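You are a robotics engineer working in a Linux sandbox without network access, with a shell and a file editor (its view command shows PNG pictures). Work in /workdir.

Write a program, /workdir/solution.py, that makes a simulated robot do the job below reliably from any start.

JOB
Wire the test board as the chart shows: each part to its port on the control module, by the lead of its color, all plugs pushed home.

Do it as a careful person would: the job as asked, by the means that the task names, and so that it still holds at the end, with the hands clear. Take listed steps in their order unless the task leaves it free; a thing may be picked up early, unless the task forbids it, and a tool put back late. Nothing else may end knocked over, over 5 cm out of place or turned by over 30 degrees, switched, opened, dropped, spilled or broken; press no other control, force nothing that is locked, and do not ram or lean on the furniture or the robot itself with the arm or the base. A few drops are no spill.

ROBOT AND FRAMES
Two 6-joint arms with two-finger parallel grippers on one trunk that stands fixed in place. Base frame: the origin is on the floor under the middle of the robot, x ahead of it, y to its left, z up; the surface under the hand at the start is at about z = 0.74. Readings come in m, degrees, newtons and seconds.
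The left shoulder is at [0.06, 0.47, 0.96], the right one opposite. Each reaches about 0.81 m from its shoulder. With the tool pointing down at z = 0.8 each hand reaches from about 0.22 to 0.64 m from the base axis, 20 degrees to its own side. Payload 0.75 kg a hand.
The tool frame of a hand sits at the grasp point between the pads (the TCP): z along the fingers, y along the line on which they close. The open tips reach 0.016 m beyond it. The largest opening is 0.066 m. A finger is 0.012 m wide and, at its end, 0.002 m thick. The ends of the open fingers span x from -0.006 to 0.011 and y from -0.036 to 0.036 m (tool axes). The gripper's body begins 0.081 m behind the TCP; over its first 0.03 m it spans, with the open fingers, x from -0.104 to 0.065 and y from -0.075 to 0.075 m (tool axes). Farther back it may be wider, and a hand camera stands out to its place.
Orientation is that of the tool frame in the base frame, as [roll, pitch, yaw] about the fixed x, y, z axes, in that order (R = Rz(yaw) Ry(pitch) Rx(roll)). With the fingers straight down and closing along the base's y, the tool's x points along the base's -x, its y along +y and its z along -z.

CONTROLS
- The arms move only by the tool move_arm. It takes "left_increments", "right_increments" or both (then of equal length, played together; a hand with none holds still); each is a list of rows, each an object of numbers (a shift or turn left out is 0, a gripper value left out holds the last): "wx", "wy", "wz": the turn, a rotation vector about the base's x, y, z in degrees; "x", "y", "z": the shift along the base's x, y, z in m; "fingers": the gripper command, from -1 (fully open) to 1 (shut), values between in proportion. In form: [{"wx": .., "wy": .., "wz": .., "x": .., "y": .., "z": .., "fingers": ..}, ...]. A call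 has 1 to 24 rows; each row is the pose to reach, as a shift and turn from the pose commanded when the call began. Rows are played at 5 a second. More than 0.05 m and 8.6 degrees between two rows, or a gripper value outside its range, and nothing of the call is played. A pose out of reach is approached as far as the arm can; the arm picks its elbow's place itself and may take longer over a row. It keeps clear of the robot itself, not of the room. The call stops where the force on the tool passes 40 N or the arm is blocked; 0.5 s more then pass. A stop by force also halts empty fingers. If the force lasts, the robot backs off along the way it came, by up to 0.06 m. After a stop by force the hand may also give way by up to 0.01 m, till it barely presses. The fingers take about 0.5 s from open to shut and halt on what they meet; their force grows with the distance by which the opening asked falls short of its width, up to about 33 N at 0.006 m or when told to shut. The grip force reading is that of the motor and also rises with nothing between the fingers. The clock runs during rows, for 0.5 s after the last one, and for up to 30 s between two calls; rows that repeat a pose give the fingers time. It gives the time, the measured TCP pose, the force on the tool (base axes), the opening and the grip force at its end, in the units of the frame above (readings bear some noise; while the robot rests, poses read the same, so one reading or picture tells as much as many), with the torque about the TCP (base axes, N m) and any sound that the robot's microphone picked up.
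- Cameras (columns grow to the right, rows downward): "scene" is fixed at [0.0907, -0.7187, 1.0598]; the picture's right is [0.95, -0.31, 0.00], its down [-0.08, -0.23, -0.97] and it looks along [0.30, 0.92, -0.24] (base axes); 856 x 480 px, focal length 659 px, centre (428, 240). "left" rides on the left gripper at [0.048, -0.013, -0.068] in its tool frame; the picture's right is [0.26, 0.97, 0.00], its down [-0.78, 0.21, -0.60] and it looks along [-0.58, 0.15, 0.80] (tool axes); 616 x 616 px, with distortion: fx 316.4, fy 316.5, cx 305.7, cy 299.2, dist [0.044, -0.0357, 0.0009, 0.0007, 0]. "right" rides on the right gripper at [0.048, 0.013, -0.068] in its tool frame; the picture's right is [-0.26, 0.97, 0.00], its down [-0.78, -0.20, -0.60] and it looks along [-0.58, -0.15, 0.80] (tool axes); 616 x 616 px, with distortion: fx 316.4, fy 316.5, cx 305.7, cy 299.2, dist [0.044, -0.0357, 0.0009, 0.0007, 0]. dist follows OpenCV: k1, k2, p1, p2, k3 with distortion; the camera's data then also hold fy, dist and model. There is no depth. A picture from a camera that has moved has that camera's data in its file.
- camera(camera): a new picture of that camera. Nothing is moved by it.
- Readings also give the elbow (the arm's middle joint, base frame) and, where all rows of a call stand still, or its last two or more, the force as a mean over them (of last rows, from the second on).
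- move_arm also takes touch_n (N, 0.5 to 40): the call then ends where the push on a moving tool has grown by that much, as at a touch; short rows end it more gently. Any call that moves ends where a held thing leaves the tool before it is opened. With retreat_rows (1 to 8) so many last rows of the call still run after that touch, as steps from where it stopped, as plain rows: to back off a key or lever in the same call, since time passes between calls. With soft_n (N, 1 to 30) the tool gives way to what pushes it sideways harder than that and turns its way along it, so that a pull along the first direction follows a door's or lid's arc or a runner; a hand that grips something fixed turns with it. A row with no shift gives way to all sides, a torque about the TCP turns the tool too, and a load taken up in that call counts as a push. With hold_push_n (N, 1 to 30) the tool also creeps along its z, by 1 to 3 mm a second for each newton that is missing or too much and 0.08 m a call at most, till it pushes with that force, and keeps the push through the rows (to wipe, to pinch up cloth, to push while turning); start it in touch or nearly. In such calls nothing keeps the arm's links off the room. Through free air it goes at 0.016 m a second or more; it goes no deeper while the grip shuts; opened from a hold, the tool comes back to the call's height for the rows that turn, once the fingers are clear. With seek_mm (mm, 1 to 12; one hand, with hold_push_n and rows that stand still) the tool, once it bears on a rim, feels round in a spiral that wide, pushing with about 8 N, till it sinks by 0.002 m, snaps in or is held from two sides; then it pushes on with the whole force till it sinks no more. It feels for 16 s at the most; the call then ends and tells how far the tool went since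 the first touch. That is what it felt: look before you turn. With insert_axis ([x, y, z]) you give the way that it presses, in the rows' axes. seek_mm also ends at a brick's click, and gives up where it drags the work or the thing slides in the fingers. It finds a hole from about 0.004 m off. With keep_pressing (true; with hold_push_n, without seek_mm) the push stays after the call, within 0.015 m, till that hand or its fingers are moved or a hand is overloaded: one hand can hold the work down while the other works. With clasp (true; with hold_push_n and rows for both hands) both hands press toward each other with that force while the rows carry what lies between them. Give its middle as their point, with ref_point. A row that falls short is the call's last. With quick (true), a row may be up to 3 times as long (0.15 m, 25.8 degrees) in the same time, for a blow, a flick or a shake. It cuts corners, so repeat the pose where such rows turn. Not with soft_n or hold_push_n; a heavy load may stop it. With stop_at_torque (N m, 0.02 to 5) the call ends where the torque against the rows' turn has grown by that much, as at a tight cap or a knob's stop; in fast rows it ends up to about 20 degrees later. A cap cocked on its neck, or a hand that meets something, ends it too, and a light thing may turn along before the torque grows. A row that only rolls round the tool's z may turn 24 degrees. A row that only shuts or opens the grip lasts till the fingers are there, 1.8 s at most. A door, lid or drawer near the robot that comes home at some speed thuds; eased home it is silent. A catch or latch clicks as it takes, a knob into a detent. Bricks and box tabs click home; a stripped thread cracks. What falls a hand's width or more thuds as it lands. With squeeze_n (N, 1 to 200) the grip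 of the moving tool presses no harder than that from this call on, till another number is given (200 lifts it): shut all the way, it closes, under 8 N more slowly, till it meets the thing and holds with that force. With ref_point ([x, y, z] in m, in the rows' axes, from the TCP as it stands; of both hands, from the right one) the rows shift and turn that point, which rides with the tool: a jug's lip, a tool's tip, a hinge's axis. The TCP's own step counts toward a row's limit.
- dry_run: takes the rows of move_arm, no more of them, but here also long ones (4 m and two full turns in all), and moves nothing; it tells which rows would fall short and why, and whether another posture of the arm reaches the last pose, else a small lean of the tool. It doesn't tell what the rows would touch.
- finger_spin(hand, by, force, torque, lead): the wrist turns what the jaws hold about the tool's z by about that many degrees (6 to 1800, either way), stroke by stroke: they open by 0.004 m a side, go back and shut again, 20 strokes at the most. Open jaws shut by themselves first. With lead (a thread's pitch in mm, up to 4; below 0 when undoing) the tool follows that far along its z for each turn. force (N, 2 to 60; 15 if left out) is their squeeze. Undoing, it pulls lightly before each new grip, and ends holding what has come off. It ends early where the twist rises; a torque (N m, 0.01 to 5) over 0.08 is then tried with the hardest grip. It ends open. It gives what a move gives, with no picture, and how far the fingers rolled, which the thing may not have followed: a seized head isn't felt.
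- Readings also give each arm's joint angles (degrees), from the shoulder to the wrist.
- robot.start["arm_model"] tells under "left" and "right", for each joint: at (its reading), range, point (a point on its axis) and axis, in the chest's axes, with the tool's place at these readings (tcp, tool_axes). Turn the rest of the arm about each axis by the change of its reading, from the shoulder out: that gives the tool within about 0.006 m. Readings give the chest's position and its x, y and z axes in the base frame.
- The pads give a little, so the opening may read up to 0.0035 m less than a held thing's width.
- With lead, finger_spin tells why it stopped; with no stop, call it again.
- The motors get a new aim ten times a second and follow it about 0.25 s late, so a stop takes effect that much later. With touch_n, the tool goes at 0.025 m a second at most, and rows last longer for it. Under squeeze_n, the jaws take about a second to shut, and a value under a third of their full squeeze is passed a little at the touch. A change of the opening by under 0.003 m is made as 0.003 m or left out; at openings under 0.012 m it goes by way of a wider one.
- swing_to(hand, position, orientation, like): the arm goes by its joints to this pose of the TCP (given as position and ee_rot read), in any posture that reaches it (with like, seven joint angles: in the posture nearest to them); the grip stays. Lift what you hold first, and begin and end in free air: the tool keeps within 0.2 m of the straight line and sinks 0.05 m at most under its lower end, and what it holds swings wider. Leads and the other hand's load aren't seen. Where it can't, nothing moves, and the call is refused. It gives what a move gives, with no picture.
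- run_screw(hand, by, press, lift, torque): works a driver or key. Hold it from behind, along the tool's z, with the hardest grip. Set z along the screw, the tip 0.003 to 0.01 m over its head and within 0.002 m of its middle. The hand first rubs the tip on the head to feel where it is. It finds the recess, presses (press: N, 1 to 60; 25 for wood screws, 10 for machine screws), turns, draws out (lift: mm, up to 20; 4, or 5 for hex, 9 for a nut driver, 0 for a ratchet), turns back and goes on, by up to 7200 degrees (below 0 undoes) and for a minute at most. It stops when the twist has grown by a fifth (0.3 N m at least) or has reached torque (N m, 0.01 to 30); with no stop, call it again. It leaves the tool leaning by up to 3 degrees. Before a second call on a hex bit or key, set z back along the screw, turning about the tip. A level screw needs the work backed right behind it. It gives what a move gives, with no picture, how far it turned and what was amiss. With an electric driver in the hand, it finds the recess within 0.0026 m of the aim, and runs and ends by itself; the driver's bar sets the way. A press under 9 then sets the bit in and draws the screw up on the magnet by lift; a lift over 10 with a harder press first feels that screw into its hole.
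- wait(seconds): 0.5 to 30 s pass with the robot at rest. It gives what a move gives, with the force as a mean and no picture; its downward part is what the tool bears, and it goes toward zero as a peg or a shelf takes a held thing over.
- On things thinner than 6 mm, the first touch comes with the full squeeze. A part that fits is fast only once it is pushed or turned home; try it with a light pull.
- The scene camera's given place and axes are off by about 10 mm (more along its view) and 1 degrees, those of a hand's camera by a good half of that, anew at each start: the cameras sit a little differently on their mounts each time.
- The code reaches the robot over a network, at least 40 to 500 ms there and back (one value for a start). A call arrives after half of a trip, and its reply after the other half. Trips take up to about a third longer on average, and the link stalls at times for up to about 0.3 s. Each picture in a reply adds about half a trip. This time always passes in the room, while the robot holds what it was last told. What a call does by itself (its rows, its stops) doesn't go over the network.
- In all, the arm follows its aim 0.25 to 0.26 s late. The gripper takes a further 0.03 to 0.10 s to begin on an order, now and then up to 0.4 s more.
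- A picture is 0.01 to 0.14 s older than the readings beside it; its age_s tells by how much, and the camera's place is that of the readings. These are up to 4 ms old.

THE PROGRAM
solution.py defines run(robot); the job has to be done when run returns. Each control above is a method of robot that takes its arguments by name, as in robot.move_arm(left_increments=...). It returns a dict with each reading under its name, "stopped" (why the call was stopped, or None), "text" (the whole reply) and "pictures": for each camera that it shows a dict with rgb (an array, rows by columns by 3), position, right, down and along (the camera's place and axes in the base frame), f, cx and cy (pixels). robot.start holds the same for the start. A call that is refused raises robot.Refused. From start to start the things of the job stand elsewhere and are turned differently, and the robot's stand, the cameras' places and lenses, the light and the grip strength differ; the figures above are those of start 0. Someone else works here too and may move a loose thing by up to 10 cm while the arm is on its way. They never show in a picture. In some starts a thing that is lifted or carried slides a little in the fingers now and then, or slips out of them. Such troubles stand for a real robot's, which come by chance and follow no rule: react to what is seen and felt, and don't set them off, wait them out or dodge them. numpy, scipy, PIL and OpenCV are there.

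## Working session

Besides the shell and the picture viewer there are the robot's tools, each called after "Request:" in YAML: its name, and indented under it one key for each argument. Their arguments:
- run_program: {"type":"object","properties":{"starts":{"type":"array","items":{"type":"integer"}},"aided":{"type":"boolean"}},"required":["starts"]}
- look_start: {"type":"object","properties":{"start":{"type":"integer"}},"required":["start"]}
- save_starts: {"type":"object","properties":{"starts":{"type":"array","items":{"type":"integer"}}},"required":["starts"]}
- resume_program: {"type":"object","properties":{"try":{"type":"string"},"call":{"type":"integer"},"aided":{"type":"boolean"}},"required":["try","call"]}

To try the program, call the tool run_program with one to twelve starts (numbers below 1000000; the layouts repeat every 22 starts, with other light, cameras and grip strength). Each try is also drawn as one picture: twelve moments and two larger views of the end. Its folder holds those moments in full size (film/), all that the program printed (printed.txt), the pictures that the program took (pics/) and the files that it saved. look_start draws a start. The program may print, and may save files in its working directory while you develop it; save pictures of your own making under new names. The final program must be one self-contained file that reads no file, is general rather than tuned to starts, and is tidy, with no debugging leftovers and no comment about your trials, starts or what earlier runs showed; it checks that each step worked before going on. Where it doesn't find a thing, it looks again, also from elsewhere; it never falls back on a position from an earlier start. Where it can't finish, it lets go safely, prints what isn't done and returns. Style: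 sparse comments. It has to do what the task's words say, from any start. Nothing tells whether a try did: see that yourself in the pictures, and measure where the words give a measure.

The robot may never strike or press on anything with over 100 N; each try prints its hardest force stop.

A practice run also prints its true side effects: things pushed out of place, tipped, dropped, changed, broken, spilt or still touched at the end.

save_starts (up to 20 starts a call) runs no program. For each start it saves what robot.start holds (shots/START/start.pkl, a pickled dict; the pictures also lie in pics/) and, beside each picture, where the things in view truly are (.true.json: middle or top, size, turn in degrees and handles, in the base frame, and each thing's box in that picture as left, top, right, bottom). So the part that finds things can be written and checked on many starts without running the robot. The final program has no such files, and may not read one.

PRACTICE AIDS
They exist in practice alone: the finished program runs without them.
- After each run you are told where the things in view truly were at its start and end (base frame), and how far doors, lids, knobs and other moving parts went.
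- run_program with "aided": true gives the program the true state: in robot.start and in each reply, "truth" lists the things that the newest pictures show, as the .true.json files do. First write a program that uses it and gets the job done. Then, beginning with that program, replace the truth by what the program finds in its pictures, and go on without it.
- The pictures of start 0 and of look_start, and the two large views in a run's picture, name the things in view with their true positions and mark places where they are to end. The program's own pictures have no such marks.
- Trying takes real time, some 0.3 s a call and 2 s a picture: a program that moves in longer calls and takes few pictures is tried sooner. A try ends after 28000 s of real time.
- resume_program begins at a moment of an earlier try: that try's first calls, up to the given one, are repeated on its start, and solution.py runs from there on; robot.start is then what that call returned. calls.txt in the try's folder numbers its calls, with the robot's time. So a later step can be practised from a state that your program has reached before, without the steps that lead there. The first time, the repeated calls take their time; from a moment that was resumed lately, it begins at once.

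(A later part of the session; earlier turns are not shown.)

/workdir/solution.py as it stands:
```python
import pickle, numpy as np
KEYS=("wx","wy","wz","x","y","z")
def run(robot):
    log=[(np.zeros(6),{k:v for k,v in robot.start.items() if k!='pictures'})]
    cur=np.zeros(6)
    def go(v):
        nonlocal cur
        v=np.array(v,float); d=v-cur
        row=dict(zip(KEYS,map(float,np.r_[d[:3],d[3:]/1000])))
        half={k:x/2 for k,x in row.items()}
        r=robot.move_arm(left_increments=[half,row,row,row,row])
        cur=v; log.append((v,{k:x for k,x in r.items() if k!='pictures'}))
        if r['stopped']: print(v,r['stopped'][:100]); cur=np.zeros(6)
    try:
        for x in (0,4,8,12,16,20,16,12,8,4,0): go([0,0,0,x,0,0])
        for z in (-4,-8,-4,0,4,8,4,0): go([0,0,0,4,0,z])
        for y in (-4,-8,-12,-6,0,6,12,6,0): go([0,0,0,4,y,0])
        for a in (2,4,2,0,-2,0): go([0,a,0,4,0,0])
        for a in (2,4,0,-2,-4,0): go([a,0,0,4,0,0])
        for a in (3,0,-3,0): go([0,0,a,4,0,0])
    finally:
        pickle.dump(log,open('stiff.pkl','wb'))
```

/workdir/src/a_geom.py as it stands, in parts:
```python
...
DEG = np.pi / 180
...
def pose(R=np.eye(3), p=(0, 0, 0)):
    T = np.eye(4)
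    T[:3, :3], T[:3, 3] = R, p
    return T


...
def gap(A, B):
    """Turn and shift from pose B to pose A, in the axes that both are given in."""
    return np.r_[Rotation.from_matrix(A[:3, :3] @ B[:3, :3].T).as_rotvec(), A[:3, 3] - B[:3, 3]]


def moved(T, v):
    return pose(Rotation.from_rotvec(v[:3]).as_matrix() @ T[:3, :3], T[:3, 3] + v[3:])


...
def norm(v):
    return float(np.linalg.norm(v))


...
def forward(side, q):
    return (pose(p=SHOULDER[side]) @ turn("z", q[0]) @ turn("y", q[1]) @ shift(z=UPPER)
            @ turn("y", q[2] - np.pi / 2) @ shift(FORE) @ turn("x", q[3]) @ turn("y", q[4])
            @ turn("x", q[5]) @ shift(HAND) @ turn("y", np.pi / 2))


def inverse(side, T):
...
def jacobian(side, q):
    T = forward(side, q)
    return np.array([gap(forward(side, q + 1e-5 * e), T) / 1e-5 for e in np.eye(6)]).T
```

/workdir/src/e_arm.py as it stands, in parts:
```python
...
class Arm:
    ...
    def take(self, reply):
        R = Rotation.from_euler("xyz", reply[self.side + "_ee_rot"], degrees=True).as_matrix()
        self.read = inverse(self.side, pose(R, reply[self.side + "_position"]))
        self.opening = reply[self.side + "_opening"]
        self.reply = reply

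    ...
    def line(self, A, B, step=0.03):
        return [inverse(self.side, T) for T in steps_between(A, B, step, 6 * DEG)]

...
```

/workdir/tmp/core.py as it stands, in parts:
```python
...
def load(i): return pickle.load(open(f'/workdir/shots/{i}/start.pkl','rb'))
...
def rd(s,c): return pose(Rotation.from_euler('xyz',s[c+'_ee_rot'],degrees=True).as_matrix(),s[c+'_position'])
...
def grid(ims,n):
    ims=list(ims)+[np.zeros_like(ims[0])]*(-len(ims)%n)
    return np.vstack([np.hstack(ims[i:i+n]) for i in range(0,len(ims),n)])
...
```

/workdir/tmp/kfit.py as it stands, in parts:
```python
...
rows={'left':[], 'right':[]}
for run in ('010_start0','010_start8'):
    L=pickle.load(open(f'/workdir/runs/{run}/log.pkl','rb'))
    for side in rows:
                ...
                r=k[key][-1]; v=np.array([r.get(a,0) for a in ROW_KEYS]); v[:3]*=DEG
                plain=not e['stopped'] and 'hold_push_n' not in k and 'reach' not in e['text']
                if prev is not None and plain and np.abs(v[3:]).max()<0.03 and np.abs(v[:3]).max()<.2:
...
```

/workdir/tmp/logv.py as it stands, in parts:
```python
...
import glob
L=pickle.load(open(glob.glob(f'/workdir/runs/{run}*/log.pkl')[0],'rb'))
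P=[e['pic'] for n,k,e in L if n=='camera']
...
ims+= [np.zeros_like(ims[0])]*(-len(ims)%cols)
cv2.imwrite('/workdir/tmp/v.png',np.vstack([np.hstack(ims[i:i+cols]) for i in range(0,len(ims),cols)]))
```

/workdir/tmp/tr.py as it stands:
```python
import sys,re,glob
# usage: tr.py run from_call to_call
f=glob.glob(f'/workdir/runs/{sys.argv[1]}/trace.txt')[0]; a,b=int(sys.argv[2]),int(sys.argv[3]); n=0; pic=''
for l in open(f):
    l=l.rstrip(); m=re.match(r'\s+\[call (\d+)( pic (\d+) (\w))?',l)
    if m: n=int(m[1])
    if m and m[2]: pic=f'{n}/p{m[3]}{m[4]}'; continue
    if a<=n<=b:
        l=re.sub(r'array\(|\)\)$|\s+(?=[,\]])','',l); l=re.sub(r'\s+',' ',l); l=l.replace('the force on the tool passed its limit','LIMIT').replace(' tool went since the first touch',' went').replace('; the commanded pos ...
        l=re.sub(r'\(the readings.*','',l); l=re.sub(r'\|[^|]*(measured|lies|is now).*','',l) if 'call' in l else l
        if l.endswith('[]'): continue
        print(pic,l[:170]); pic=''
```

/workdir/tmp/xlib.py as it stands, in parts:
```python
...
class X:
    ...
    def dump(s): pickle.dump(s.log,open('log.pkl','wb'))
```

```bash
cd /workdir; cat > tmp/kfit2.py <<'E'
exec(open('/workdir/tmp/core.py').read())
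L=pickle.load(open('/workdir/runs/011_start8/stiff.pkl','rb'))
side='left'
T0=rd(L[0][1],side); Tc=T0.copy(); cur=np.zeros(6); X=[];Y=[]
for v,e in L[1:]:
    d=v-cur; Tc=moved(Tc,np.r_[d[:3]*DEG,d[3:]*MM]); cur=v
    T=rd(e,side); q=inverse(side,T)
    if e['stopped']: Tc=T.copy(); cur=np.zeros(6); print('stop'); continue
    J=jacobian(side,q); F=np.array(e['left_mean force']); tau=J.T@np.r_[e[side+'_ft_torque'],e[side+'_ft_force']]
    dq=inverse(side,Tc)-q
    X.append(dq);Y.append(tau)
    print(v,'moved',gap(T,T0)*[57.3,57.3,57.3,1e3,1e3,1e3],'F',F,'dq',dq/DEG,'tau',tau)
X=np.array(X);Y=np.array(Y)
for j in range(6):
    p=np.polyfit(X[:,j],Y[:,j],1); print(j,p,np.std(Y[:,j]-np.polyval(p,X[:,j])))
E
python3 tmp/kfit2.py | sed 's/  */ /g'
```

```text
[0. 0. 0. 0. 0. 0.] moved [-0. -0. 0.1 0. 0. 0. ] F [ 3.61 -2.36 4.3 ] dq [ 0. -0.01 0.02 -0.01 -0.02 0.11] tau [ 0.44 -2.83 -2.49 0.29 -0.75 0.01]
[0. 0. 0. 4. 0. 0.] moved [ 0.11 0.09 0.12 0.1 -0.2 0.2 ] F [-12. 6.78 1.35] dq [ 0.26 0.54 -1.01 -0.14 0.28 0.49] tau [-0.13 1.81 4.39 -0.25 2.61 0.03]
[0. 0. 0. 8. 0. 0.] moved [ 0.25 0.58 0.33 0.3 -0.4 0.3 ] F [-15.57 8.07 4.02] dq [ 0.45 0.84 -1.54 -0. -0.04 0.79] tau [ 0.01 0.77 4.78 -0.26 3.32 -0.01]
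[ 0. 0. 0. 12. 0. 0.] moved [ 0.61 1.15 0.27 1.2 -0.4 0.6 ] F [-24.03 12.03 8.24] dq [ 0.62 0.99 -1.71 0.03 -0.69 0.79] tau [-0.07 -0.39 6.23 -0.31 4.96 -0.02]
[ 0. 0. 0. 16. 0. 0.] moved [ 0.87 1.83 0.4 1.6 -0.5 0.4 ] F [-30.91 14.7 13.09] dq [ 0.78 1.12 -1.96 0.19 -1.31 0.92] tau [-0.8 -0.8 7.99 -0.7 6.64 -0.05]
stop
[ 0. 0. 0. 16. 0. 0.] moved [ 2.07 4.02 0.7 2.9 -0.8 -0.1 ] F [-29.27 14.54 11.32] dq [ 0.85 1.18 -2.29 0.05 -1.01 0.98] tau [-0.14 -0.59 7.59 -0.49 6.53 -0.05]
[ 0. 0. 0. 12. 0. 0.] moved [ 2.07 4.02 0.7 2.8 -0.7 -0.2 ] F [-16.99 7.18 13.26] dq [ 0.64 0.46 -0.88 0.12 -1.65 0.65] tau [-0.64 -4.52 1.98 -0.37 3.73 -0.08]
[0. 0. 0. 8. 0. 0.] moved [ 1.84 3.64 0.68 2.6 -0.5 -0.3 ] F [-9.88 4.02 12.92] dq [ 0.41 0.1 -0.21 0.14 -1.49 0.42] tau [-0.38 -4.11 0.64 -0.25 2.42 -0.06]
[0. 0. 0. 4. 0. 0.] moved [ 1.38 3.08 0.64 2.1 0. -0.3 ] F [-1.92 0.06 8.08] dq [ 0.14 0.04 -0.09 0.22 -0.79 0.16] tau [-0.41 -3.7 -1.5 -0.2 0.42 -0.04]
[0. 0. 0. 0. 0. 0.] moved [ 1.12 2.41 0.62 1.8 0.2 -0.5 ] F [ 4.35 -2.97 4.53] dq [-0.04 -0.12 0.14 0.05 -0.13 0.13] tau [ 0.2 -2.39 -2.22 -0.07 -0.73 -0.02]
[ 0. 0. 0. 4. 0. -4.] moved [ 1.12 2.41 0.62 1.9 0. -0.4 ] F [-11.89 6.45 4.9 ] dq [ 0.2 0.93 -1.06 0.02 -0.01 0.39] tau [-0.09 -0.82 2.81 -0.35 2.53 -0.04]
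[ 0. 0. 0. 4. 0. -8.] moved [ 1.12 2.41 0.62 2.1 0. -0.5 ] F [-14.78 7.53 10.7 ] dq [ 0.18 1.28 -0.93 0.06 -0.49 0.29] tau [-0.02 -2.93 2.91 -0.31 3.47 -0.01]
[ 0. 0. 0. 4. 0. -4.] moved [ 1.13 2.51 0.62 2. 0. -0.4 ] F [-14.24 7.35 7.16] dq [ 0.17 0.86 -0.9 0.09 -0.18 0.32] tau [-0.06 -0.78 3.32 -0.36 2.89 -0.01]
[0. 0. 0. 4. 0. 0.] moved [ 1.23 2.5 0.63 1.9 0. -0.3 ] F [-10.27 5.73 1.25] dq [ 0.21 0.46 -0.95 -0.05 0.21 0.48] tau [-0.12 1.59 3.39 -0.42 1.99 -0.02]
[0. 0. 0. 4. 0. 4.] moved [ 1.24 2.6 0.63 1.8 0. -0.3 ] F [-6.72 3.64 -3.76] dq [ 0.2 0.03 -0.96 -0.03 0.55 0.51] tau [ 0.14 3.68 3.8 -0.36 1.51 -0.01]
[0. 0. 0. 4. 0. 8.] moved [ 1.25 2.69 0.53 1.7 0. -0.1 ] F [-4.77 3.22 -8.47] dq [ 0.19 -0.36 -0.98 -0. 0.89 0.43] tau [-0.24 5.21 3.71 -0.46 0.84 0.03]
[0. 0. 0. 4. 0. 4.] moved [ 1.35 2.69 0.54 1.8 0. -0.1 ] F [-7.71 4.06 -4.47] dq [ 0.22 -0.03 -0.79 -0.06 0.32 0.42] tau [ 0.3 3.42 4.13 -0.29 1.95 -0.02]
[0. 0. 0. 4. 0. 0.] moved [ 1.35 2.69 0.54 1.9 0. -0.2 ] F [-9.68 5.06 0.53] dq [ 0.21 0.33 -0.67 -0.02 -0.15 0.33] tau [-0.32 1.71 3.7 -0.48 2.3 -0.07]
[ 0. 0. 0. 4. -4. 0.] moved [ 1.35 2.79 0.84 2. -0.1 -0.1 ] F [-15.07 8.78 2.07] dq [-0.16 0.63 -1.24 0.02 0.04 0.26] tau [ 0.55 1.98 5.11 -0.26 3.29 -0.06]
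[ 0. 0. 0. 4. -8. 0.] moved [ 1.69 3.26 1.18 2.3 -0.2 0. ] F [-18.75 11.71 4.79] dq [-0.51 0.57 -1.08 0.02 -0.63 0.15] tau [ 0.61 1. 5.97 -0.34 4.45 -0.04]
[ 0. 0. 0. 4. -12. 0.] moved [ 1.9 3.45 1.4 2.5 -0.2 0. ] F [-22.67 14.49 7.94] dq [-0.85 0.76 -1.45 -0.06 -0.7 0.05] tau [ 1.64 -0.27 6.18 0.01 5.2 -0.01]
[ 0. 0. 0. 4. -6. 0.] moved [ 1.9 3.45 1.3 2.4 -0.2 -0.1 ] F [-7.15 4.39 11.04] dq [-0.3 0.13 -0.24 -0.05 -1.34 0.41] tau [ 0.45 -3.89 -0.12 0.04 1.69 -0.03]
[0. 0. 0. 4. 0. 0.] moved [ 1.56 2.87 0.77 2.2 0. -0.2 ] F [-1.94 0.17 7.73] dq [ 0.24 0.07 -0.16 -0.1 -0.7 0.53] tau [-0.1 -3.35 -1.27 -0.01 0.47 -0.03]
[0. 0. 0. 4. 6. 0.] moved [ 1.24 2.6 0.63 1.9 0.1 -0.3 ] F [ 0.85 -2.95 5.96] dq [ 0.75 -0.19 0.32 0.02 -0.57 0.88] tau [-1.01 -3.02 -1.99 -0.25 -0.28 -0.08]
[ 0. 0. 0. 4. 12. 0.] moved [ 0.79 2.03 0.18 1.6 0.2 -0.5 ] F [ 5.6 -6.07 3.34] dq [ 1.27 -0.21 0.3 0.07 0.17 1.04] tau [-1.68 -3.2 -3.56 -0.41 -1.52 -0.09]
[0. 0. 0. 4. 6. 0.] moved [ 0.81 2.13 0.08 1.6 0.2 -0.4 ] F [-6.99 1.78 -1.49] dq [ 0.69 0.33 -0.73 0.13 0.66 0.39] tau [-0.68 1.85 2.91 -0.43 1.48 -0.01]
[0. 0. 0. 4. 0. 0.] moved [ 1.14 2.5 0.42 1.7 0.2 -0.2 ] F [-10.47 5.91 -0.46] dq [ 0.17 0.57 -1.15 0.05 0.38 0.2 ] tau [-0.29 2.74 4.15 -0.43 2.16 -0.02]
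[0. 2. 0. 4. 0. 0.] moved [ 1.3 4.3 0.6 1.9 -0.1 0.4] F [-12.06 6.41 0.28] dq [ 0.28 0.63 -1.16 -0.23 0.38 0.62] tau [ 0.23 1.71 4.01 -0.1 2.55 0.01]
[0. 4. 0. 4. 0. 0.] moved [ 1.27 6.31 0.97 2.2 -0.2 0.8 ] F [-12.08 6.88 -0.32] dq [ 0.26 0.6 -1.03 -0.17 0.25 0.93] tau [ 0.09 1.88 3.81 -0.25 2.18 -0.07]
[0. 2. 0. 4. 0. 0.] moved [ 1.26 5.11 0.89 2.3 -0.2 -0.1 ] F [-1.95 -0.14 8.21] dq [ 0.11 0.01 0.01 0.32 -0.83 0.37] tau [-0.29 -4.24 -1.52 -0.06 0.63 -0.13]
[0. 0. 0. 4. 0. 0.] moved [ 1.3 3.29 0.73 2.1 -0.1 -0.7 ] F [-1.08 -0.2 7.27] dq [ 0.09 -0.11 0.13 0.44 -0.99 0.08] tau [-0.7 -3.05 -1.37 -0.39 0.24 -0.01]
[ 0. -2. 0. 4. 0. 0.] moved [ 1.3 1.18 0.67 1.8 -0.1 -1.1 ] F [-1.49 0.07 7.52] dq [ 0.13 -0.02 -0.11 0.37 -0.75 0.08] tau [-1.24 -3.57 -1.3 -0.56 0.47 0.01]
[0. 0. 0. 4. 0. 0.] moved [ 1.13 2.4 0.32 1.9 -0.1 -0.5 ] F [-11.42 5.95 0.01] dq [ 0.2 0.55 -1.17 -0. 0.52 0.17] tau [ 0.29 1.55 3.64 -0.14 2.22 -0.04]
[2. 0. 0. 4. 0. 0.] moved [ 2.55 2.77 0.8 2.2 -0.2 0. ] F [-11.2 6.51 -0.43] dq [-0.05 0.51 -0.93 0.77 0.3 0.03] tau [ 0.31 2.21 4.05 -0.58 2.33 -0.05]
[4. 0. 0. 4. 0. 0.] moved [ 4.63 2.68 1.06 2.6 -0.5 0.3 ] F [-12.5 7.16 0.98] dq [ 0.01 0.44 -0.72 0.63 0.16 0.37] tau [ 0.18 1.71 4.06 -0.85 2.37 -0.11]
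[0. 0. 0. 4. 0. 0.] moved [ 1.67 2.96 0.88 2.8 -0.2 -0.9 ] F [-1.55 -0.39 7.18] dq [ 0.24 -0.23 0.27 -0.13 -0.99 0.63] tau [-0.61 -3.39 -1.51 -0.03 0.25 -0.05]
[-2. 0. 0. 4. 0. 0.] moved [-0.23 2.83 0.43 2.2 0. -1.5 ] F [-1.41 -0.18 7.21] dq [ 0.3 -0.07 -0.16 -0.34 -0.6 0.43] tau [-0.07 -3.02 -1.01 0.13 0.53 0.01]
[-4. 0. 0. 4. 0. 0.] moved [-1.92 2.99 0.41 2. 0.1 -1.7 ] F [-1.27 -0.17 6.89] dq [ 0.38 -0.23 0.12 -0.6 -1. 0.62] tau [-0.42 -2.73 -1.05 0.13 0.45 0.05]
[0. 0. 0. 4. 0. 0.] moved [ 0.95 2.72 0.79 2.2 -0.2 -1. ] F [-9.12 4.97 -1.02] dq [ 0.09 0.28 -0.72 0.36 0.12 0.33] tau [-0.06 1.85 3.34 -0.53 1.94 -0.01]
[0. 0. 3. 4. 0. 0.] moved [ 0.99 2.53 2.51 2.2 -0.6 -0.8 ] F [-10.19 5.99 -0.77] dq [ 0.16 0.47 -1.08 0.21 0.58 -0.77] tau [-0.61 1.46 3.48 -0.48 2.16 0.11]
[0. 0. 0. 4. 0. 0.] moved [ 1.24 2.8 1.33 2.3 -0.2 -0.8 ] F [-4.4 1.86 2.68] dq [ 0.18 0.08 -0.29 0.1 -0.41 1. ] tau [-0.2 -0.53 0.92 -0.33 1.09 -0.09]
[ 0. 0. -3. 4. 0. 0.] moved [ 1.12 3. -0.9 2.4 0.2 -1.1 ] F [-2.69 0.27 7.96] dq [ 0.07 -0.06 -0.06 0.34 -0.69 1.53] tau [ 0.29 -3.25 -0.81 0.01 0.81 -0.24]
[0. 0. 0. 4. 0. 0.] moved [ 1.17 2.9 0.52 2.2 -0.2 -0.9 ] F [-10.5 5.89 -0.17] dq [ 0.12 0.13 -0.41 0.3 -0.28 0.05] tau [-0.07 1.57 3.28 -0.35 2.01 -0.04]
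0 [-67.78 0.13] 0.34932000306812727
1 [86.81 -1.01] 2.525612446929573
2 [-256.46 -0.87] 0.9483769824848775
3 [-32.98 -0.24] 0.1849216362478971
4 [-28.67 1.85] 1.7404057749672988
5 [-4.99 0. ] 0.042193015047764244
```

```bash
cd /workdir; python3 tmp/tr.py 010_start8 25 135
```

```text
25/p9l  ('left', 0.47, 0.2) blue ['(493 292 741 | r-0 p1 h88)']
  take blue (493 292 741 | r-0 p1 h88) left 20 True
27/p10l  refit 0.93 True (496 291 742 | r-1 p1 h88) [ 2.8 -1.3 1.]
29/p11l  refit 0.86 True (496 291 742 | r0 p1 h89) [0.1 0.1 0.]
  miss [ 0.4 0.6 -0.1]
  grip 0.0168
33/p12l  in hand (0.75, [(54, 80), (21, 21), (10, 13)], [ 0.1, -4.9, -0.1, -0.4, -0.1, 0.8]
  suits [-15.1 0. 1.] 8.0
35/p13l  in hand (0.7, [(50, 80), (21, 21), (9, 13)], [-0.1, -0.3, 0.2, 0.4, 0.1, -0.3]
  board (158, 0.77, (18, 28)) plug [ -0.5 0.1 0.6 -34.6 0.5 0.3]
  suits [-15.5 -0. 1.4] 8.0
37/p14l  in hand (0.71, [(50, 80), (21, 21), (10, 13)], [-0.1, -0., 0.1, 0.2, 0.1, -0.2]
  board (189, 0.76, (20, 30)) plug [ -0.2 -0. -0.4 -25.1 -0.6 0.2]
39/p15l  in hand (0.75, [(54, 80), (21, 21), (11, 13)], [ 0.1, -1.9, -0.3, -0.1, -0.2, 1.2]
  board (197, 0.82, (16, 16)) plug [ 0.2 -2. -0.4 -19.4 -1. 0.5]
  miss [-0.6 -1.8 0.1] q2 52.0
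  miss [ 0.6 1.6 -0.4] q2 51.8
  miss [ 0.8 0.4 -0.1] q2 51.9
  [call 43] the left went: [0.0112, 0.0006, 0.0001] | heard: snap | stopped in row 3 (left hand): LIMIT at 40 N 
46/p16l  check inlet valve True None
 SEATED blue inlet valve 87 53
49/p17r  ('right', 0.42, -0.14) blue ['(488 -104 743 | r0 p-1 h-79)']
  take blue (488 -104 743 | r0 p-1 h-79) right -10 False
51/p18r  refit 0.91 True (489 -104 742 | r-1 p-0 h-79) [ 1.3 -0.3 -0.7]
53/p19r  refit 0.88 True (489 -104 743 | r-0 p-0 h-79) [0.5 0.1 0.5]
  miss [1.7 0.3 1.7]
  grip 0.0168
57/p20r  in hand (0.69, [(55, 88), (21, 21), (13, 20)], [ 0., 0.1, 0., -0.4, -0.1, -1.2]
  spot (317 -0 742 | r0 p0 h-98) 0
  miss [2.8 0.2 0.]
63/p21r  ('right', 0.34, -0.02) blue ['(317 -5 742 | r-0 p-0 h-75)']
  take blue (317 -5 742 | r-0 p-0 h-75) left 20 True
66/p22l  refit 0.99 True (320 -1 738 | r-0 p2 h-75) [ 2.4 3.8 -5.]
68/p23l  refit 0.92 True (320 -1 739 | r-1 p2 h-75) [0.2 0.1 0.5]
  miss [-0.9 2.1 -2.]
  miss [ 1.1 -0.9 2.]
  grip 0.0168
73/p24l  in hand (0.7, [(54, 80), (21, 21), (3, 11)], [ 0.1, -0.5, -0.2, -1.4, -0., -5.2]
  suits [-14. -0. 5.8] 8.0
75/p25l  in hand (0.77, [(62, 80), (21, 21), (3, 11)], [ 0.1, 0.2, -0.3, -0.6, -0.1, 0.5]
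  board (233, 0.75, (13, 20)) plug [ -0.3 0.4 -0.6 -38.4 3.5 0.1]
  suits [-13.4 0.1 5.3] 8.0
77/p26l  in hand (0.75, [(52, 80), (21, 21), (11, 11)], [-0.1, 3., 0.4, -0.2, 0.2, -1.4]
  board (264, 0.85, (22, 30)) plug [ -0.2 2.9 -0.3 -27.7 -2.7 -0.6]
79/p27l  in hand (0.84, [(65, 80), (21, 21), (8, 11)], [ 0.1, -2.7, -0.3, 0.2, -0.1, 1.3]
  board (269, 0.9, (13, 13)) plug [ 0.3 -2.3 0.2 -19. 1. -0.8]
  miss [0.9 0.1 1.9] q2 55.3
  miss [0.6 0.5 0.2] q2 55.6
  [call 82] the left went: [0.0171, -0.0002, 0.0143] | stopped in row 3 (left hand): LIMIT at 40 N 
83/p28l  in hand None
  board (232, 0.87, (0, 0)) plug [ 0. 3.9 -1.9 6.9 -5.5 11.]
  suits [-13.5 0. 5.4] 8.0
86/p29l  in hand None
  board (251, 0.79, (20, 30)) plug [ -0.5 0.2 -0. -36.7 -1.5 1.3]
  suits [-13.5 0. 5.4] 8.0
88/p30l  in hand None
  board (256, 0.85, (15, 25)) plug [ -0.2 -0.3 -0.4 -26.5 0.3 0.8]
90/p31l  in hand None
  board (267, 0.9, (17, 17)) plug [ -0.1 0.2 0.1 -18.9 -0.5 -0.2]
  miss [1.4 0.6 0.1] q2 55.8
  [call 92] the left went: [0.0006, -0.0049, -0.0019] | stopped in row 3 (left hand): LIMIT at 40 N 
93/p32l  in hand None
  board (170, 0.79, (0, 0)) plug [ 1. 2.4 -0.4 6.9 -8.2 -7.1]
  spot (486 267 742 | r0 p0 h-1) 0
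  miss [ 3.9 -1.3 9.]
  miss [ 6. -1.1 7.5]
100/p33l  miss [ 0.2 -0.7 0.3]
  grip 0.0162
104/p34l  in hand None
106/p35l  in hand None
  board (211, 0.72, (14, 22)) plug [ 0.4 0.4 -0.2 -36.6 2.2 -0.8]
  suits [-15.5 0. 0.5] 8.0
108/p36l  in hand None
  board (231, 0.8, (20, 30)) plug [ -0. 0.2 -0.3 -26.6 -1.7 -0.1]
110/p37l  in hand None
  board (248, 0.88, (13, 13)) plug [ -0.3 -0.4 -0.1 -19.5 0.2 -0.3]
  miss [ 0.3 -0.3 0.2] q2 55.9
  [call 112] the left went: [-0.0008, 0.0006, 0.0024]
  [call 113] stopped in row 1 (left hand): the force on the tool changed by as much as was asked
114/p38l  in hand None
  board (174, 0.77, (0, 0)) plug [ 1.8 3.1 -0.8 8.2 -4.6 -1.6]
  suits [-15.5 0. 0.5] 8.0
117/p39l  in hand None
  board (224, 0.75, (15, 25)) plug [ -0.2 0.1 0. -37.2 -0.4 1.9]
  suits [-15.5 0. 0.5] 8.0
119/p40l  in hand None
  board (231, 0.8, (20, 30)) plug [ -0.1 0.2 -0.3 -25.4 -0.6 -0.6]
121/p41l  in hand None
  board (252, 0.88, (13, 13)) plug [ -0.2 -0.2 0.1 -19.9 0.3 -0.]
  miss [1.4 0.4 0.1] q2 56.0
  [call 123] the left went: [-0.0006, -0.0016, 0.0015] | stopped in row 3 (left hand): LIMIT at 40 N 
124/p42l  in hand None
  board (175, 0.78, (0, 0)) plug [ 1.6 3.2 -0.1 8.5 -4.5 -2.2]
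  spot (486 267 742 | r0 p0 h-1) 0
  miss [1. 0.3 0.7]
 FAILED blue port 1 the plug did not go in
131/p43l  ('left', 0.47, 0.2) blue ['(462 262 741 | r0 p1 h17)']
  take blue (462 262 741 | r0 p1 h17) left 20 True
133/p44l  refit 0.98 True (463 263 744 | r-0 p10 h19) [1.2 1.2 0.5]
135/p45l  refit 0.72 True (462 262 748 | r86 p8 h18) [-1.1 -1. 4.4]
  miss [-0.2 1.4 -0.8]
  grip 0.0168
```

```bash
cd /workdir; cat > tmp/crop.py <<'E'
import sys,pickle,cv2,numpy as np,glob
# crop.py run cols x0 y0 size scale idx...
run=sys.argv[1]; cols,x0,y0,sz=map(int,sys.argv[2:6]); sc=float(sys.argv[6]); idx=[int(a) for a in sys.argv[7:]]
L=pickle.load(open(glob.glob(f'/workdir/runs/{run}*/log.pkl')[0],'rb'))
P=[e['pic'] for n,k,e in L if n=='camera']; ims=[]
for i in idx:
    im=cv2.imdecode(P[i]['png'],1)[y0:y0+sz,x0:x0+sz,::-1].copy()
    im=cv2.resize(np.clip(im*1.25,0,255).astype(np.uint8),None,fx=sc,fy=sc,interpolation=cv2.INTER_CUBIC); cv2.putText(im,str(i),(5,20),0,.7,(0,0,255),2); ims.append(im)
ims+= [np.zeros_like(ims[0])]*(-len(ims)%cols)
cv2.imwrite('/workdir/tmp/v.png',np.vstack([np.hstack(ims[i:i+cols]) for i in range(0,len(ims),cols)]))
E
python3 tmp/crop.py 010_start8 3 180 130 260 2 11 12 13 14 15 16
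```

```text
(no output)
```

View /workdir/tmp/v.png

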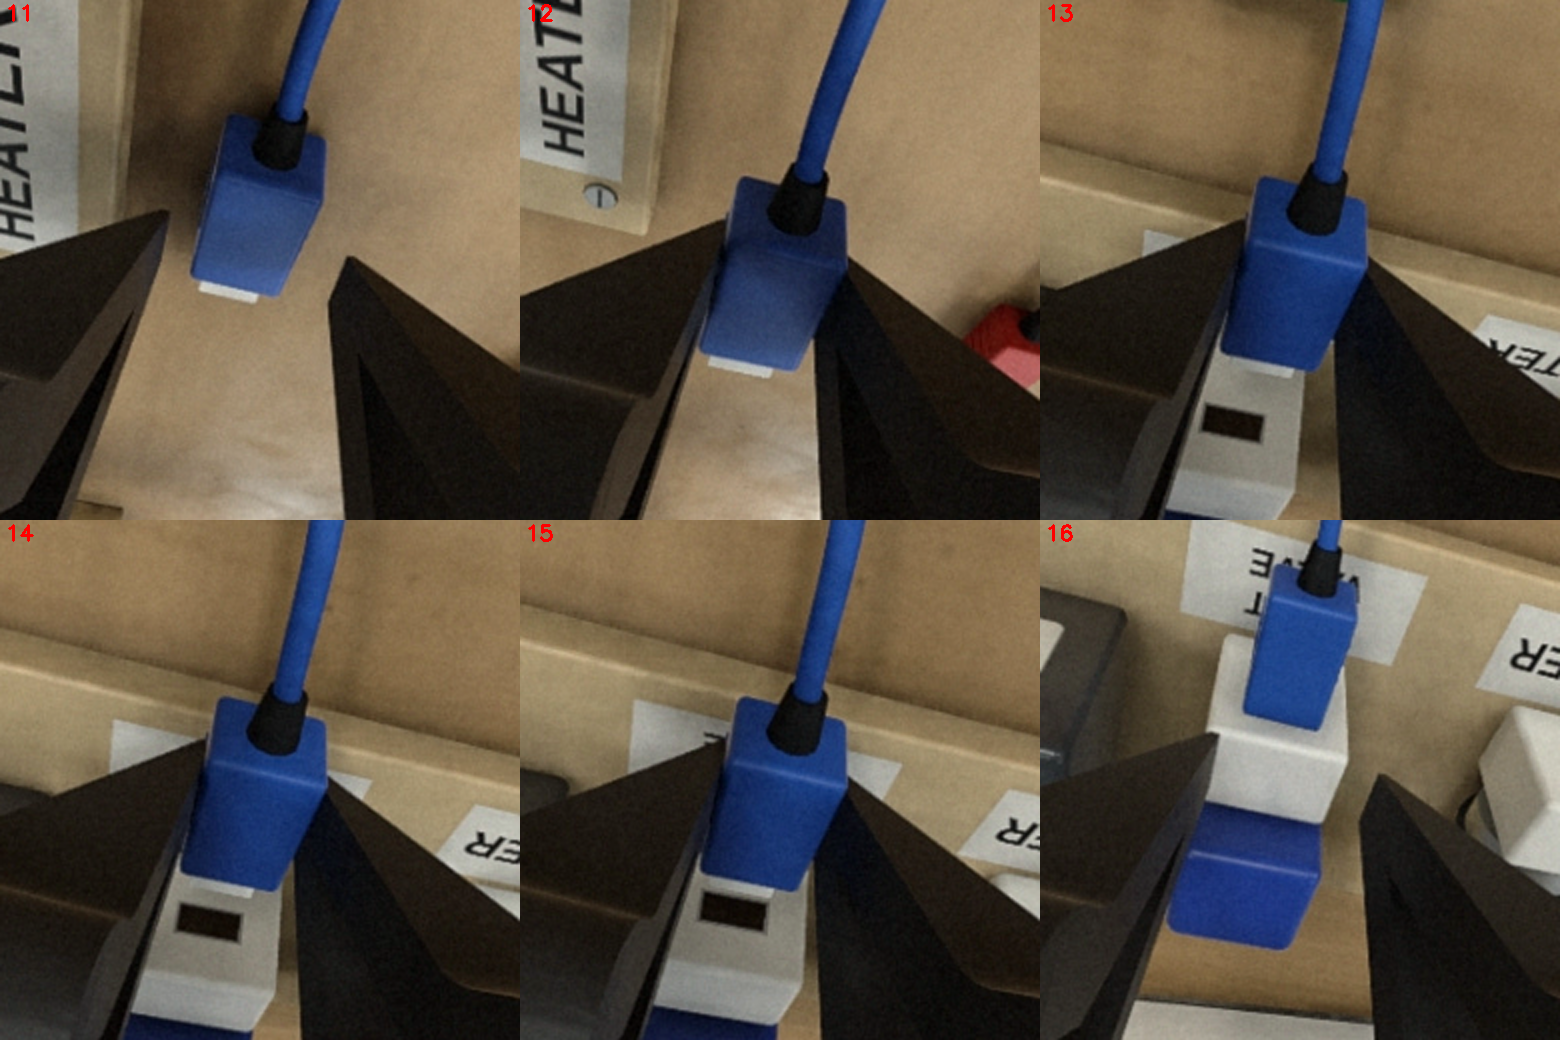

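```bash
cd /workdir; cat src/a_geom.py > solution.py; cat >> solution.py <<'E'
import pickle
KEYS=("wx","wy","wz","x","y","z")
def rd(s,c): return pose(Rotation.from_euler('xyz',s[c+'_ee_rot'],degrees=True).as_matrix(),s[c+'_position'])
def run(robot):
    T0=rd(robot.start,'left'); q0=inverse('left',T0); J=jacobian('left',q0)
    log=[]; cur=T0
    K=np.array([70,270,220,33,100,5.])
    def go(F):
        nonlocal cur
        q=q0+J[3:].T@np.array(F,float)/K; T=forward('left',q)
        g=gap(T,cur); n=int(max(norm(g[3:])/.012,norm(g[:3])/(2*DEG)))+1
        rows=[g*(i+1)/n for i in range(n)]+[g]*3
        r=robot.move_arm(left_increments=[dict(zip(KEYS,map(float,np.r_[w[:3]/DEG,w[3:]]))) for w in rows])
        cur=T; log.append((F,q,{k:x for k,x in r.items() if k!='pictures'}))
        if r['stopped']: print(F,r['stopped'][:100]); cur=rd(r,'left')
    try:
        for x in (0,3,6,10,15,20,25,15,6,0): go([x,0,0])
        for y in (4,8,12,0,-4,-8,-12,0): go([10,y,0])
        for z in (5,10,0,-5,-10,0): go([10,0,z])
        go([0,0,0])
    finally:
        pickle.dump((q0,log),open('stiff.pkl','wb'))
E
```

```text
(no output)
```

Request:
resume_program:
  try: "010_start8"
  call: 43
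  aided: true

```text
start 8: the program ran to its end; ended at 124 s after 25 calls; force stops 1, the hardest at 40 N; side effects: blue lead a is still touched; picture: runs/012_start8/film.png
truly, at the start (base frame, m): yellow lead middle [0.277, 0.068, 0.743]; yellow plug middle [0.262, 0.274, 0.748], turned 4.0 degrees; yellow plug middle [0.292, -0.137, 0.748], turned -176.0 degrees; red lead middle [0.404, 0.159, 0.743]; red plug middle [0.412, 0.364, 0.748], turned -2.0 degrees; red plug middle [0.396, -0.047, 0.748], turned 178.0 degrees; white lead middle [0.361, 0.021, 0.743]; white plug middle [0.37, 0.226, 0.748], turned -2.0 degrees; white plug middle [0.352, -0.185, 0.748], turned 178.0 degrees; blue lead middle [0.492, 0.1, 0.743]; blue plug middle [0.494, 0.306, 0.748], turned 0.0 degrees; blue plug middle [0.491, -0.106, 0.748], turned 180.0 degrees; green lead middle [0.462, -0.001, 0.743]; green plug middle [0.458, 0.205, 0.748], turned 1.0 degrees; green plug middle [0.467, -0.207, 0.748], turned -179.0 degrees; scaled impeller middle [0.545, 0.45, 0.752], turned -70.0 degrees
truly, at the end (base frame, m): yellow lead middle [0.277, 0.068, 0.743]; yellow plug middle [0.262, 0.274, 0.748], turned 4.0 degrees; yellow plug middle [0.292, -0.137, 0.748], turned -176.0 degrees; red lead middle [0.404, 0.159, 0.743]; red plug middle [0.412, 0.364, 0.748], turned -2.0 degrees; red plug middle [0.396, -0.047, 0.748], turned 178.0 degrees; white lead middle [0.361, 0.021, 0.743]; white plug middle [0.37, 0.226, 0.748], turned -2.0 degrees; white plug middle [0.352, -0.185, 0.748], turned 178.0 degrees; blue lead middle [0.459, 0.09, 0.753]; blue plug middle [0.541, 0.215, 0.78], turned -90.0 degrees; blue plug middle [0.494, -0.103, 0.748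], turned -167.0 degrees; green lead middle [0.462, -0.001, 0.743]; green plug middle [0.458, 0.205, 0.748], turned 1.0 degrees; green plug middle [0.467, -0.207, 0.748], turned -179.0 degrees; scaled impeller middle [0.545, 0.45, 0.752], turned -70.0 degrees
```

```bash
cd /workdir; cat > tmp/kfit3.py <<'E'
exec(open('/workdir/tmp/core.py').read())
import sys
q0,L=pickle.load(open(f'/workdir/runs/{sys.argv[1]}/stiff.pkl','rb'))
side='left'; T0=forward(side,q0); X=[];Y=[]
for Fc,qc,e in L:
    T=rd(e,side); q=inverse(side,T); J=jacobian(side,q); F=np.array(e['left_mean force']); tau=J.T@np.r_[e[side+'_ft_torque'],F]
    X.append(qc-q);Y.append(tau)
    print(Fc,'moved',np.round(gap(T,T0)*[57.3,57.3,57.3,1e3,1e3,1e3],1),'F',F.round(1),'dq',(qc-q)/DEG,'tau',tau.round(1))
X=np.array(X);Y=np.array(Y)
for j in range(6):
    p=np.polyfit(X[:,j],Y[:,j],1); print(j,p,np.std(Y[:,j]-np.polyval(p,X[:,j])))
E
python3 tmp/kfit3.py 012_start8 | sed 's/  */ /g'
```

```text
[0, 0, 0] moved [-0. -0. 0. 0. 0. 0.] F [ 3.6 -2.4 4.4] dq [0. 0. 0. 0. 0. 0.] tau [-0.2 -2.9 -2.6 0.1 -0.8 0. ]
[3, 0, 0] moved [-0. -0. 0.1 0. -0.2 0.1] F [-5.6 1.8 1.6] dq [ 0.64 -0.11 -0.17 0.48 -0.33 0.12] tau [-0.6 0.1 1.5 -0.3 1.1 0. ]
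[6, 0, 0] moved [-0. -0. 0.1 0.1 -0.4 0.1] F [-9.4 2.1 0.2] dq [ 1.27 -0.24 -0.33 0.97 -0.65 0.13] tau [-1.4 1.4 3.1 -0.7 1.8 -0. ]
[10, 0, 0] moved [ 0.1 -0.1 0. 0.4 -0.5 0.2] F [-12.9 0.9 -1.2] dq [ 2.13 -0.38 -0.6 1.47 -0.99 0.16] tau [-2.7 2.9 4.5 -1.3 2.5 -0.1]
[15, 0, 0] moved [ 0.2 -0.2 0. 0.5 -0.8 0.1] F [-16.1 -0.5 -1.2] dq [ 3.23 -0.57 -0.95 2.11 -1.42 0.34] tau [-4.1 3.4 5.4 -1.9 2.9 -0.2]
[20, 0, 0] moved [ 0.3 -0.5 0.1 1.2 -1.2 0.1] F [-22.4 -1.2 3.7] dq [ 4.38 -0.78 -1.27 2.52 -1.75 0.71] tau [-6. 1.7 5.8 -2.5 3.9 -0.1]
[25, 0, 0] moved [ 0.6 -0.8 -0.1 1.4 -1.5 0.2] F [-29.6 0.2 -1.2] dq [ 5.55 -0.96 -1.64 2.91 -2.19 0.91] tau [-7.2 5.2 9.2 -3.2 5. -0.2]
[15, 0, 0] moved [ 0.7 -0.8 -0.1 1.3 -0.9 0.2] F [-15.5 -1.2 4.2] dq [ 3.48 -0.6 -0.96 1.17 -1.27 0.97] tau [-4.3 0.3 3.5 -1.7 2.6 -0.1]
[6, 0, 0] moved [ 0.3 -0.5 0.1 1. 0. 0.4] F [-7.6 1.2 2.5] dq [ 1.4 -0.17 -0.49 0.23 -0.34 0.62] tau [-1.4 -0.4 1.5 -0.4 1.1 0. ]
[0, 0, 0] moved [ 0.2 -0.4 0.1 0.8 0.4 0.4] F [ 4.3 -2.2 2.8] dq [ 0.05 0.09 -0.15 -0.48 0.28 0.46] tau [ 0. -2.3 -2.4 0.3 -0.9 0. ]
[10, 4, 0] moved [ 0.1 -0.5 -0.1 0.9 -0.3 0.4] F [-6.9 -6.9 0.7] dq [ 3.75 -0.16 -0.72 2.04 -0.27 0.37] tau [-4.9 0.3 0.9 -1.8 0.6 -0.1]
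[10, 8, 0] moved [ 0.4 -0.6 -0.3 0.8 -0.5 0.3] F [ -6.3 -12.9 3.1] dq [ 5.44 -0.11 -0.54 2.61 -0.02 0.42] tau [-7.6 -1.5 -1. -2.6 -0.3 -0.1]
[10, 12, 0] moved [ 0.8 -0.7 -1.1 0.7 -0.4 0.5] F [-11.3 -14.1 0.3] dq [ 7.11 -0.04 -0.34 3.2 0.14 -0.08] tau [-9.6 0.2 0.7 -3.3 0. -0. ]
[10, 0, 0] moved [ 0.6 -0.6 -0.7 0.8 0.1 0.4] F [-14.2 2.6 -1.5] dq [ 2.29 -0.27 -0.86 0.65 -0.7 0.05] tau [-2.5 3.1 5. -1. 2.5 0.1]
[10, -4, 0] moved [ 0.2 -0.5 0.2 0.9 0.1 0.3] F [-12.5 6.2 -1.5] dq [ 0.62 -0.34 -1.04 0.04 -0.91 0.75] tau [-0.1 3.3 5.3 -0.4 2.9 -0. ]
[10, -8, 0] moved [-0.3 -0.3 0.6 1. 0.2 0.1] F [-13.6 10.6 1.6] dq [-1.18 -0.39 -1.25 -0.16 -1.06 0.48] tau [1.7 1.9 5.2 0.4 3.3 0. ]
[10, -12, 0] moved [-0.5 -0.3 0.8 0.9 0.3 0. ] F [-12.5 14.7 1.8] dq [-2.8 -0.41 -1.54 -0.92 -1.2 0.63] tau [ 4. 2.3 5.9 1. 3.9 -0. ]
[10, 0, 0] moved [ 0. -0.5 0.1 1. -0.2 0.4] F [-12.5 0.6 -2.2] dq [ 2.14 -0.23 -0.9 1.19 -0.51 0.48] tau [-2.8 3.2 4.5 -1.3 2.3 -0.1]
[10, 0, 5] moved [ 0.2 -0.4 0.1 0.9 -0.3 0.4] F [-16.3 2.9 -6.6] dq [ 2.17 -0.88 -1.12 1.36 -0.79 0.51] tau [-2.7 6.1 7.1 -1.4 3. -0.1]
[10, 0, 10] moved [ 0.2 -0.4 0.1 0.9 -0.5 0.5] F [-14.6 2.2 -12.9] dq [ 2.19 -1.46 -1.45 1.57 -0.88 0.52] tau [-2.5 9.7 8.8 -1.6 3.3 -0.1]
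[10, 0, 0] moved [ 0.3 -0.4 0.1 1. -0.2 0.5] F [-10.2 -0.1 -0.7] dq [ 2.19 -0.33 -0.68 1.05 -0.83 0.58] tau [-2.5 2.1 3.5 -1.1 1.9 -0.1]
[10, 0, -5] moved [ 0.2 -0.5 0.1 1.1 -0.1 0.5] F [-8.7 -1.4 5.7] dq [ 2.19 0.29 -0.41 0.78 -0.63 0.64] tau [-2.8 -1.8 0.8 -1. 1.3 -0.1]
[10, 0, -10] moved [ 0.2 -0.5 0.1 1.1 0. 0.4] F [-8.1 -1.2 9.7] dq [ 2.18 0.86 -0.06 0.57 -0.56 0.63] tau [-2.5 -4. -0.4 -0.7 1.1 -0. ]
[10, 0, 0] moved [ 0.2 -0.5 0.1 1.1 -0.2 0.4] F [-15. 2.2 -0.1] dq [ 2.2 -0.3 -0.76 0.98 -0.69 0.65] tau [-2.7 2.3 4.6 -1.1 2.5 -0.1]
[0, 0, 0] moved [-0.1 -0.3 0.3 0.9 0.4 0.5] F [ 1.6 -1.3 2.8] dq [-0.06 0.11 -0.13 -0.11 0.3 0.32] tau [-0.2 -1.9 -1.5 0.1 -0.5 0. ]
0 [-78.02 0.24] 0.2541030564163119
1 [-345.79 -0.39] 1.3933909325543679
2 [-352.86 -1.38] 1.406348230468508
3 [-57.45 -0.05] 0.20656154743667593
4 [-138.3 0.21] 0.5655431508159041
5 [-5.96 -0.01] 0.06094755448978005
```

```bash
cd /workdir; cat > tmp/lag.py <<'E'
exec(open('/workdir/tmp/core.py').read())
import collections
out=[]; texts=collections.Counter()
for run,st in (('010_start0',0),('010_start8',8)):
    L=pickle.load(open(f'/workdir/runs/{run}/log.pkl','rb'))
    for side in ('left','right'):
        cmd=rd(load(st),side); seg=0; qprev=inverse(side,cmd)
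        for i,(n,k,e) in enumerate(L):
            if n!='move_arm': continue
            key=side+'_increments'
            if key not in k: continue
            T=rd(e,side); q=inverse(side,T)
            if 'is now the measured' in e['text']: cmd=T; seg+=1; qprev=q; continue
            if e['stopped'] or 'hold_push_n' in k or 'reach' in e['text'] or 'commanded' in e['text']:
                import re
                for l in e['text'].split('\n'):
                    if 'commanded' in l or 'reach' in l: texts[re.sub(r'[\d.]+','#',l)]+=1
                cmd=None; qprev=q; continue
            if cmd is None: qprev=q; continue
            rows=[np.array([r.get(a,0) for a in ROW_KEYS])*np.r_[DEG,DEG,DEG,1,1,1] for r in k[key]]
            qs=[inverse(side,cmd)]+[inverse(side,moved(cmd,v)) for v in rows]
            cmd=moved(cmd,rows[-1]); d=np.diff(qs,axis=0); s=np.zeros(6)
            for w in d: s=np.where(np.abs(w)>.02*DEG,np.sign(w),s)
            out.append(dict(st=st,side=side,seg=seg,i=i+1,lag=(qs[-1]-q)/DEG,s=s,dq=(q-qprev)/DEG,dc=(qs[-1]-qs[0])/DEG,q=q,n=len(rows),op=e[side+'_opening'],lastv=d[-2]/DEG if len(d)>1 else d[-1]/DEG)); qprev=q
pickle.dump(out,open('/workdir/tmp/lag.pkl','wb'))
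for t,c in texts.items(): print(c,t)
print(len(out))
import matplotlib; matplotlib.use('Agg'); import matplotlib.pyplot as plt
fig,ax=plt.subplots(2,6,figsize=(19,8))
for r,st in enumerate((0,8)):
    O=[o for o in out if o['st']==st]
    for j in range(6):
        for side,m in (('left','o'),('right','x')):
            P=[o for o in O if o['side']==side]
            x=np.array([o['dq'][j] for o in P]); ax[r,j].scatter(np.arcsinh(x*3),[o['lag'][j] for o in P],c=[o['seg'] for o in P],marker=m,s=12,cmap='tab20'); ax[r,j].grid(True); ax[r,j].set_title(f'st{st} j{j}')
plt.tight_layout(); plt.savefig('/workdir/tmp/v.png',dpi=80)
E
python3 tmp/lag.py
```

```text
5 stopped in row # (left hand): the force on the tool changed by as much as was asked; the commanded pose now lies on the row's line, as far along as the tool got
92 right hand out of reach, approached as far as the arm can: row # (row #: the arm would meet the robot's body; short by # m and # degrees)
669Traceback (most recent call last):
  File "/workdir/tmp/lag.py", line 28, in <module>
    import matplotlib; matplotlib.use('Agg'); import matplotlib.pyplot as plt
    ^^^^^^^^^^^^^^^^^
ModuleNotFoundError: No module named 'matplotlib'
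```

```bash
cd /workdir; sed -i '/matplotlib/,$d' tmp/lag.py; cat > tmp/plot.py <<'E'
import numpy as np,cv2
PAL=[(200,0,0),(0,0,220),(0,150,0),(0,140,220),(160,0,160),(120,120,0),(0,0,0),(120,120,255),(255,140,140),(80,220,80)]
def scatter(x,y,c=None,title='',size=(320,300),xl=None,yl=None):
    x,y=np.array(x,float),np.array(y,float); im=np.full((size[1],size[0],3),255,np.uint8)
    xl=xl or (x.min()-1e-6,x.max()+1e-6); yl=yl or (y.min()-1e-6,y.max()+1e-6)
    X=lambda v:int(35+(v-xl[0])/(xl[1]-xl[0])*(size[0]-45)); Y=lambda v:int(size[1]-20-(v-yl[0])/(yl[1]-yl[0])*(size[1]-40))
    for lim,ax in ((xl,0),(yl,1)):
        st=10**np.floor(np.log10((lim[1]-lim[0])/3)); st*= 5 if (lim[1]-lim[0])/st>20 else 2 if (lim[1]-lim[0])/st>8 else 1
        for v in np.arange(np.ceil(lim[0]/st),lim[1]/st)*st:
            if ax: cv2.line(im,(35,Y(v)),(size[0],Y(v)),(220,)*3); cv2.putText(im,'%g'%round(v,4),(0,Y(v)+4),0,.35,0)
            else: cv2.line(im,(X(v),15),(X(v),size[1]-20),(220,)*3); cv2.putText(im,'%g'%round(v,4),(X(v)-8,size[1]-5),0,.35,0)
    for i in range(len(x)): cv2.circle(im,(X(x[i]),Y(y[i])),2,PAL[int(c[i])%10] if c is not None else PAL[0],-1)
    cv2.putText(im,title,(40,12),0,.45,0); return im
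def sheet(ims,n,f='/workdir/tmp/v.png'):
    ims=list(ims)+[np.zeros_like(ims[0])]*(-len(ims)%n); cv2.imwrite(f,np.vstack([np.hstack(ims[i:i+n]) for i in range(0,len(ims),n)]))
E
cat >> tmp/lag.py <<'E'
exec(open('/workdir/tmp/plot.py').read()); ims=[]
for st,side in ((0,'left'),(8,'left'),(8,'right')):
    P=[o for o in out if o['st']==st and o['side']==side]
    for j in range(6): ims.append(scatter([np.arcsinh(3*o['dq'][j]) for o in P],[o['lag'][j] for o in P],[o['seg'] for o in P],f'{st}{side} j{j}',(300,300),yl=(-3,3)))
sheet(ims,6)
E
python3 tmp/lag.py
```

```text
5 stopped in row # (left hand): the force on the tool changed by as much as was asked; the commanded pose now lies on the row's line, as far along as the tool got
92 right hand out of reach, approached as far as the arm can: row # (row #: the arm would meet the robot's body; short by # m and # degrees)
669
```

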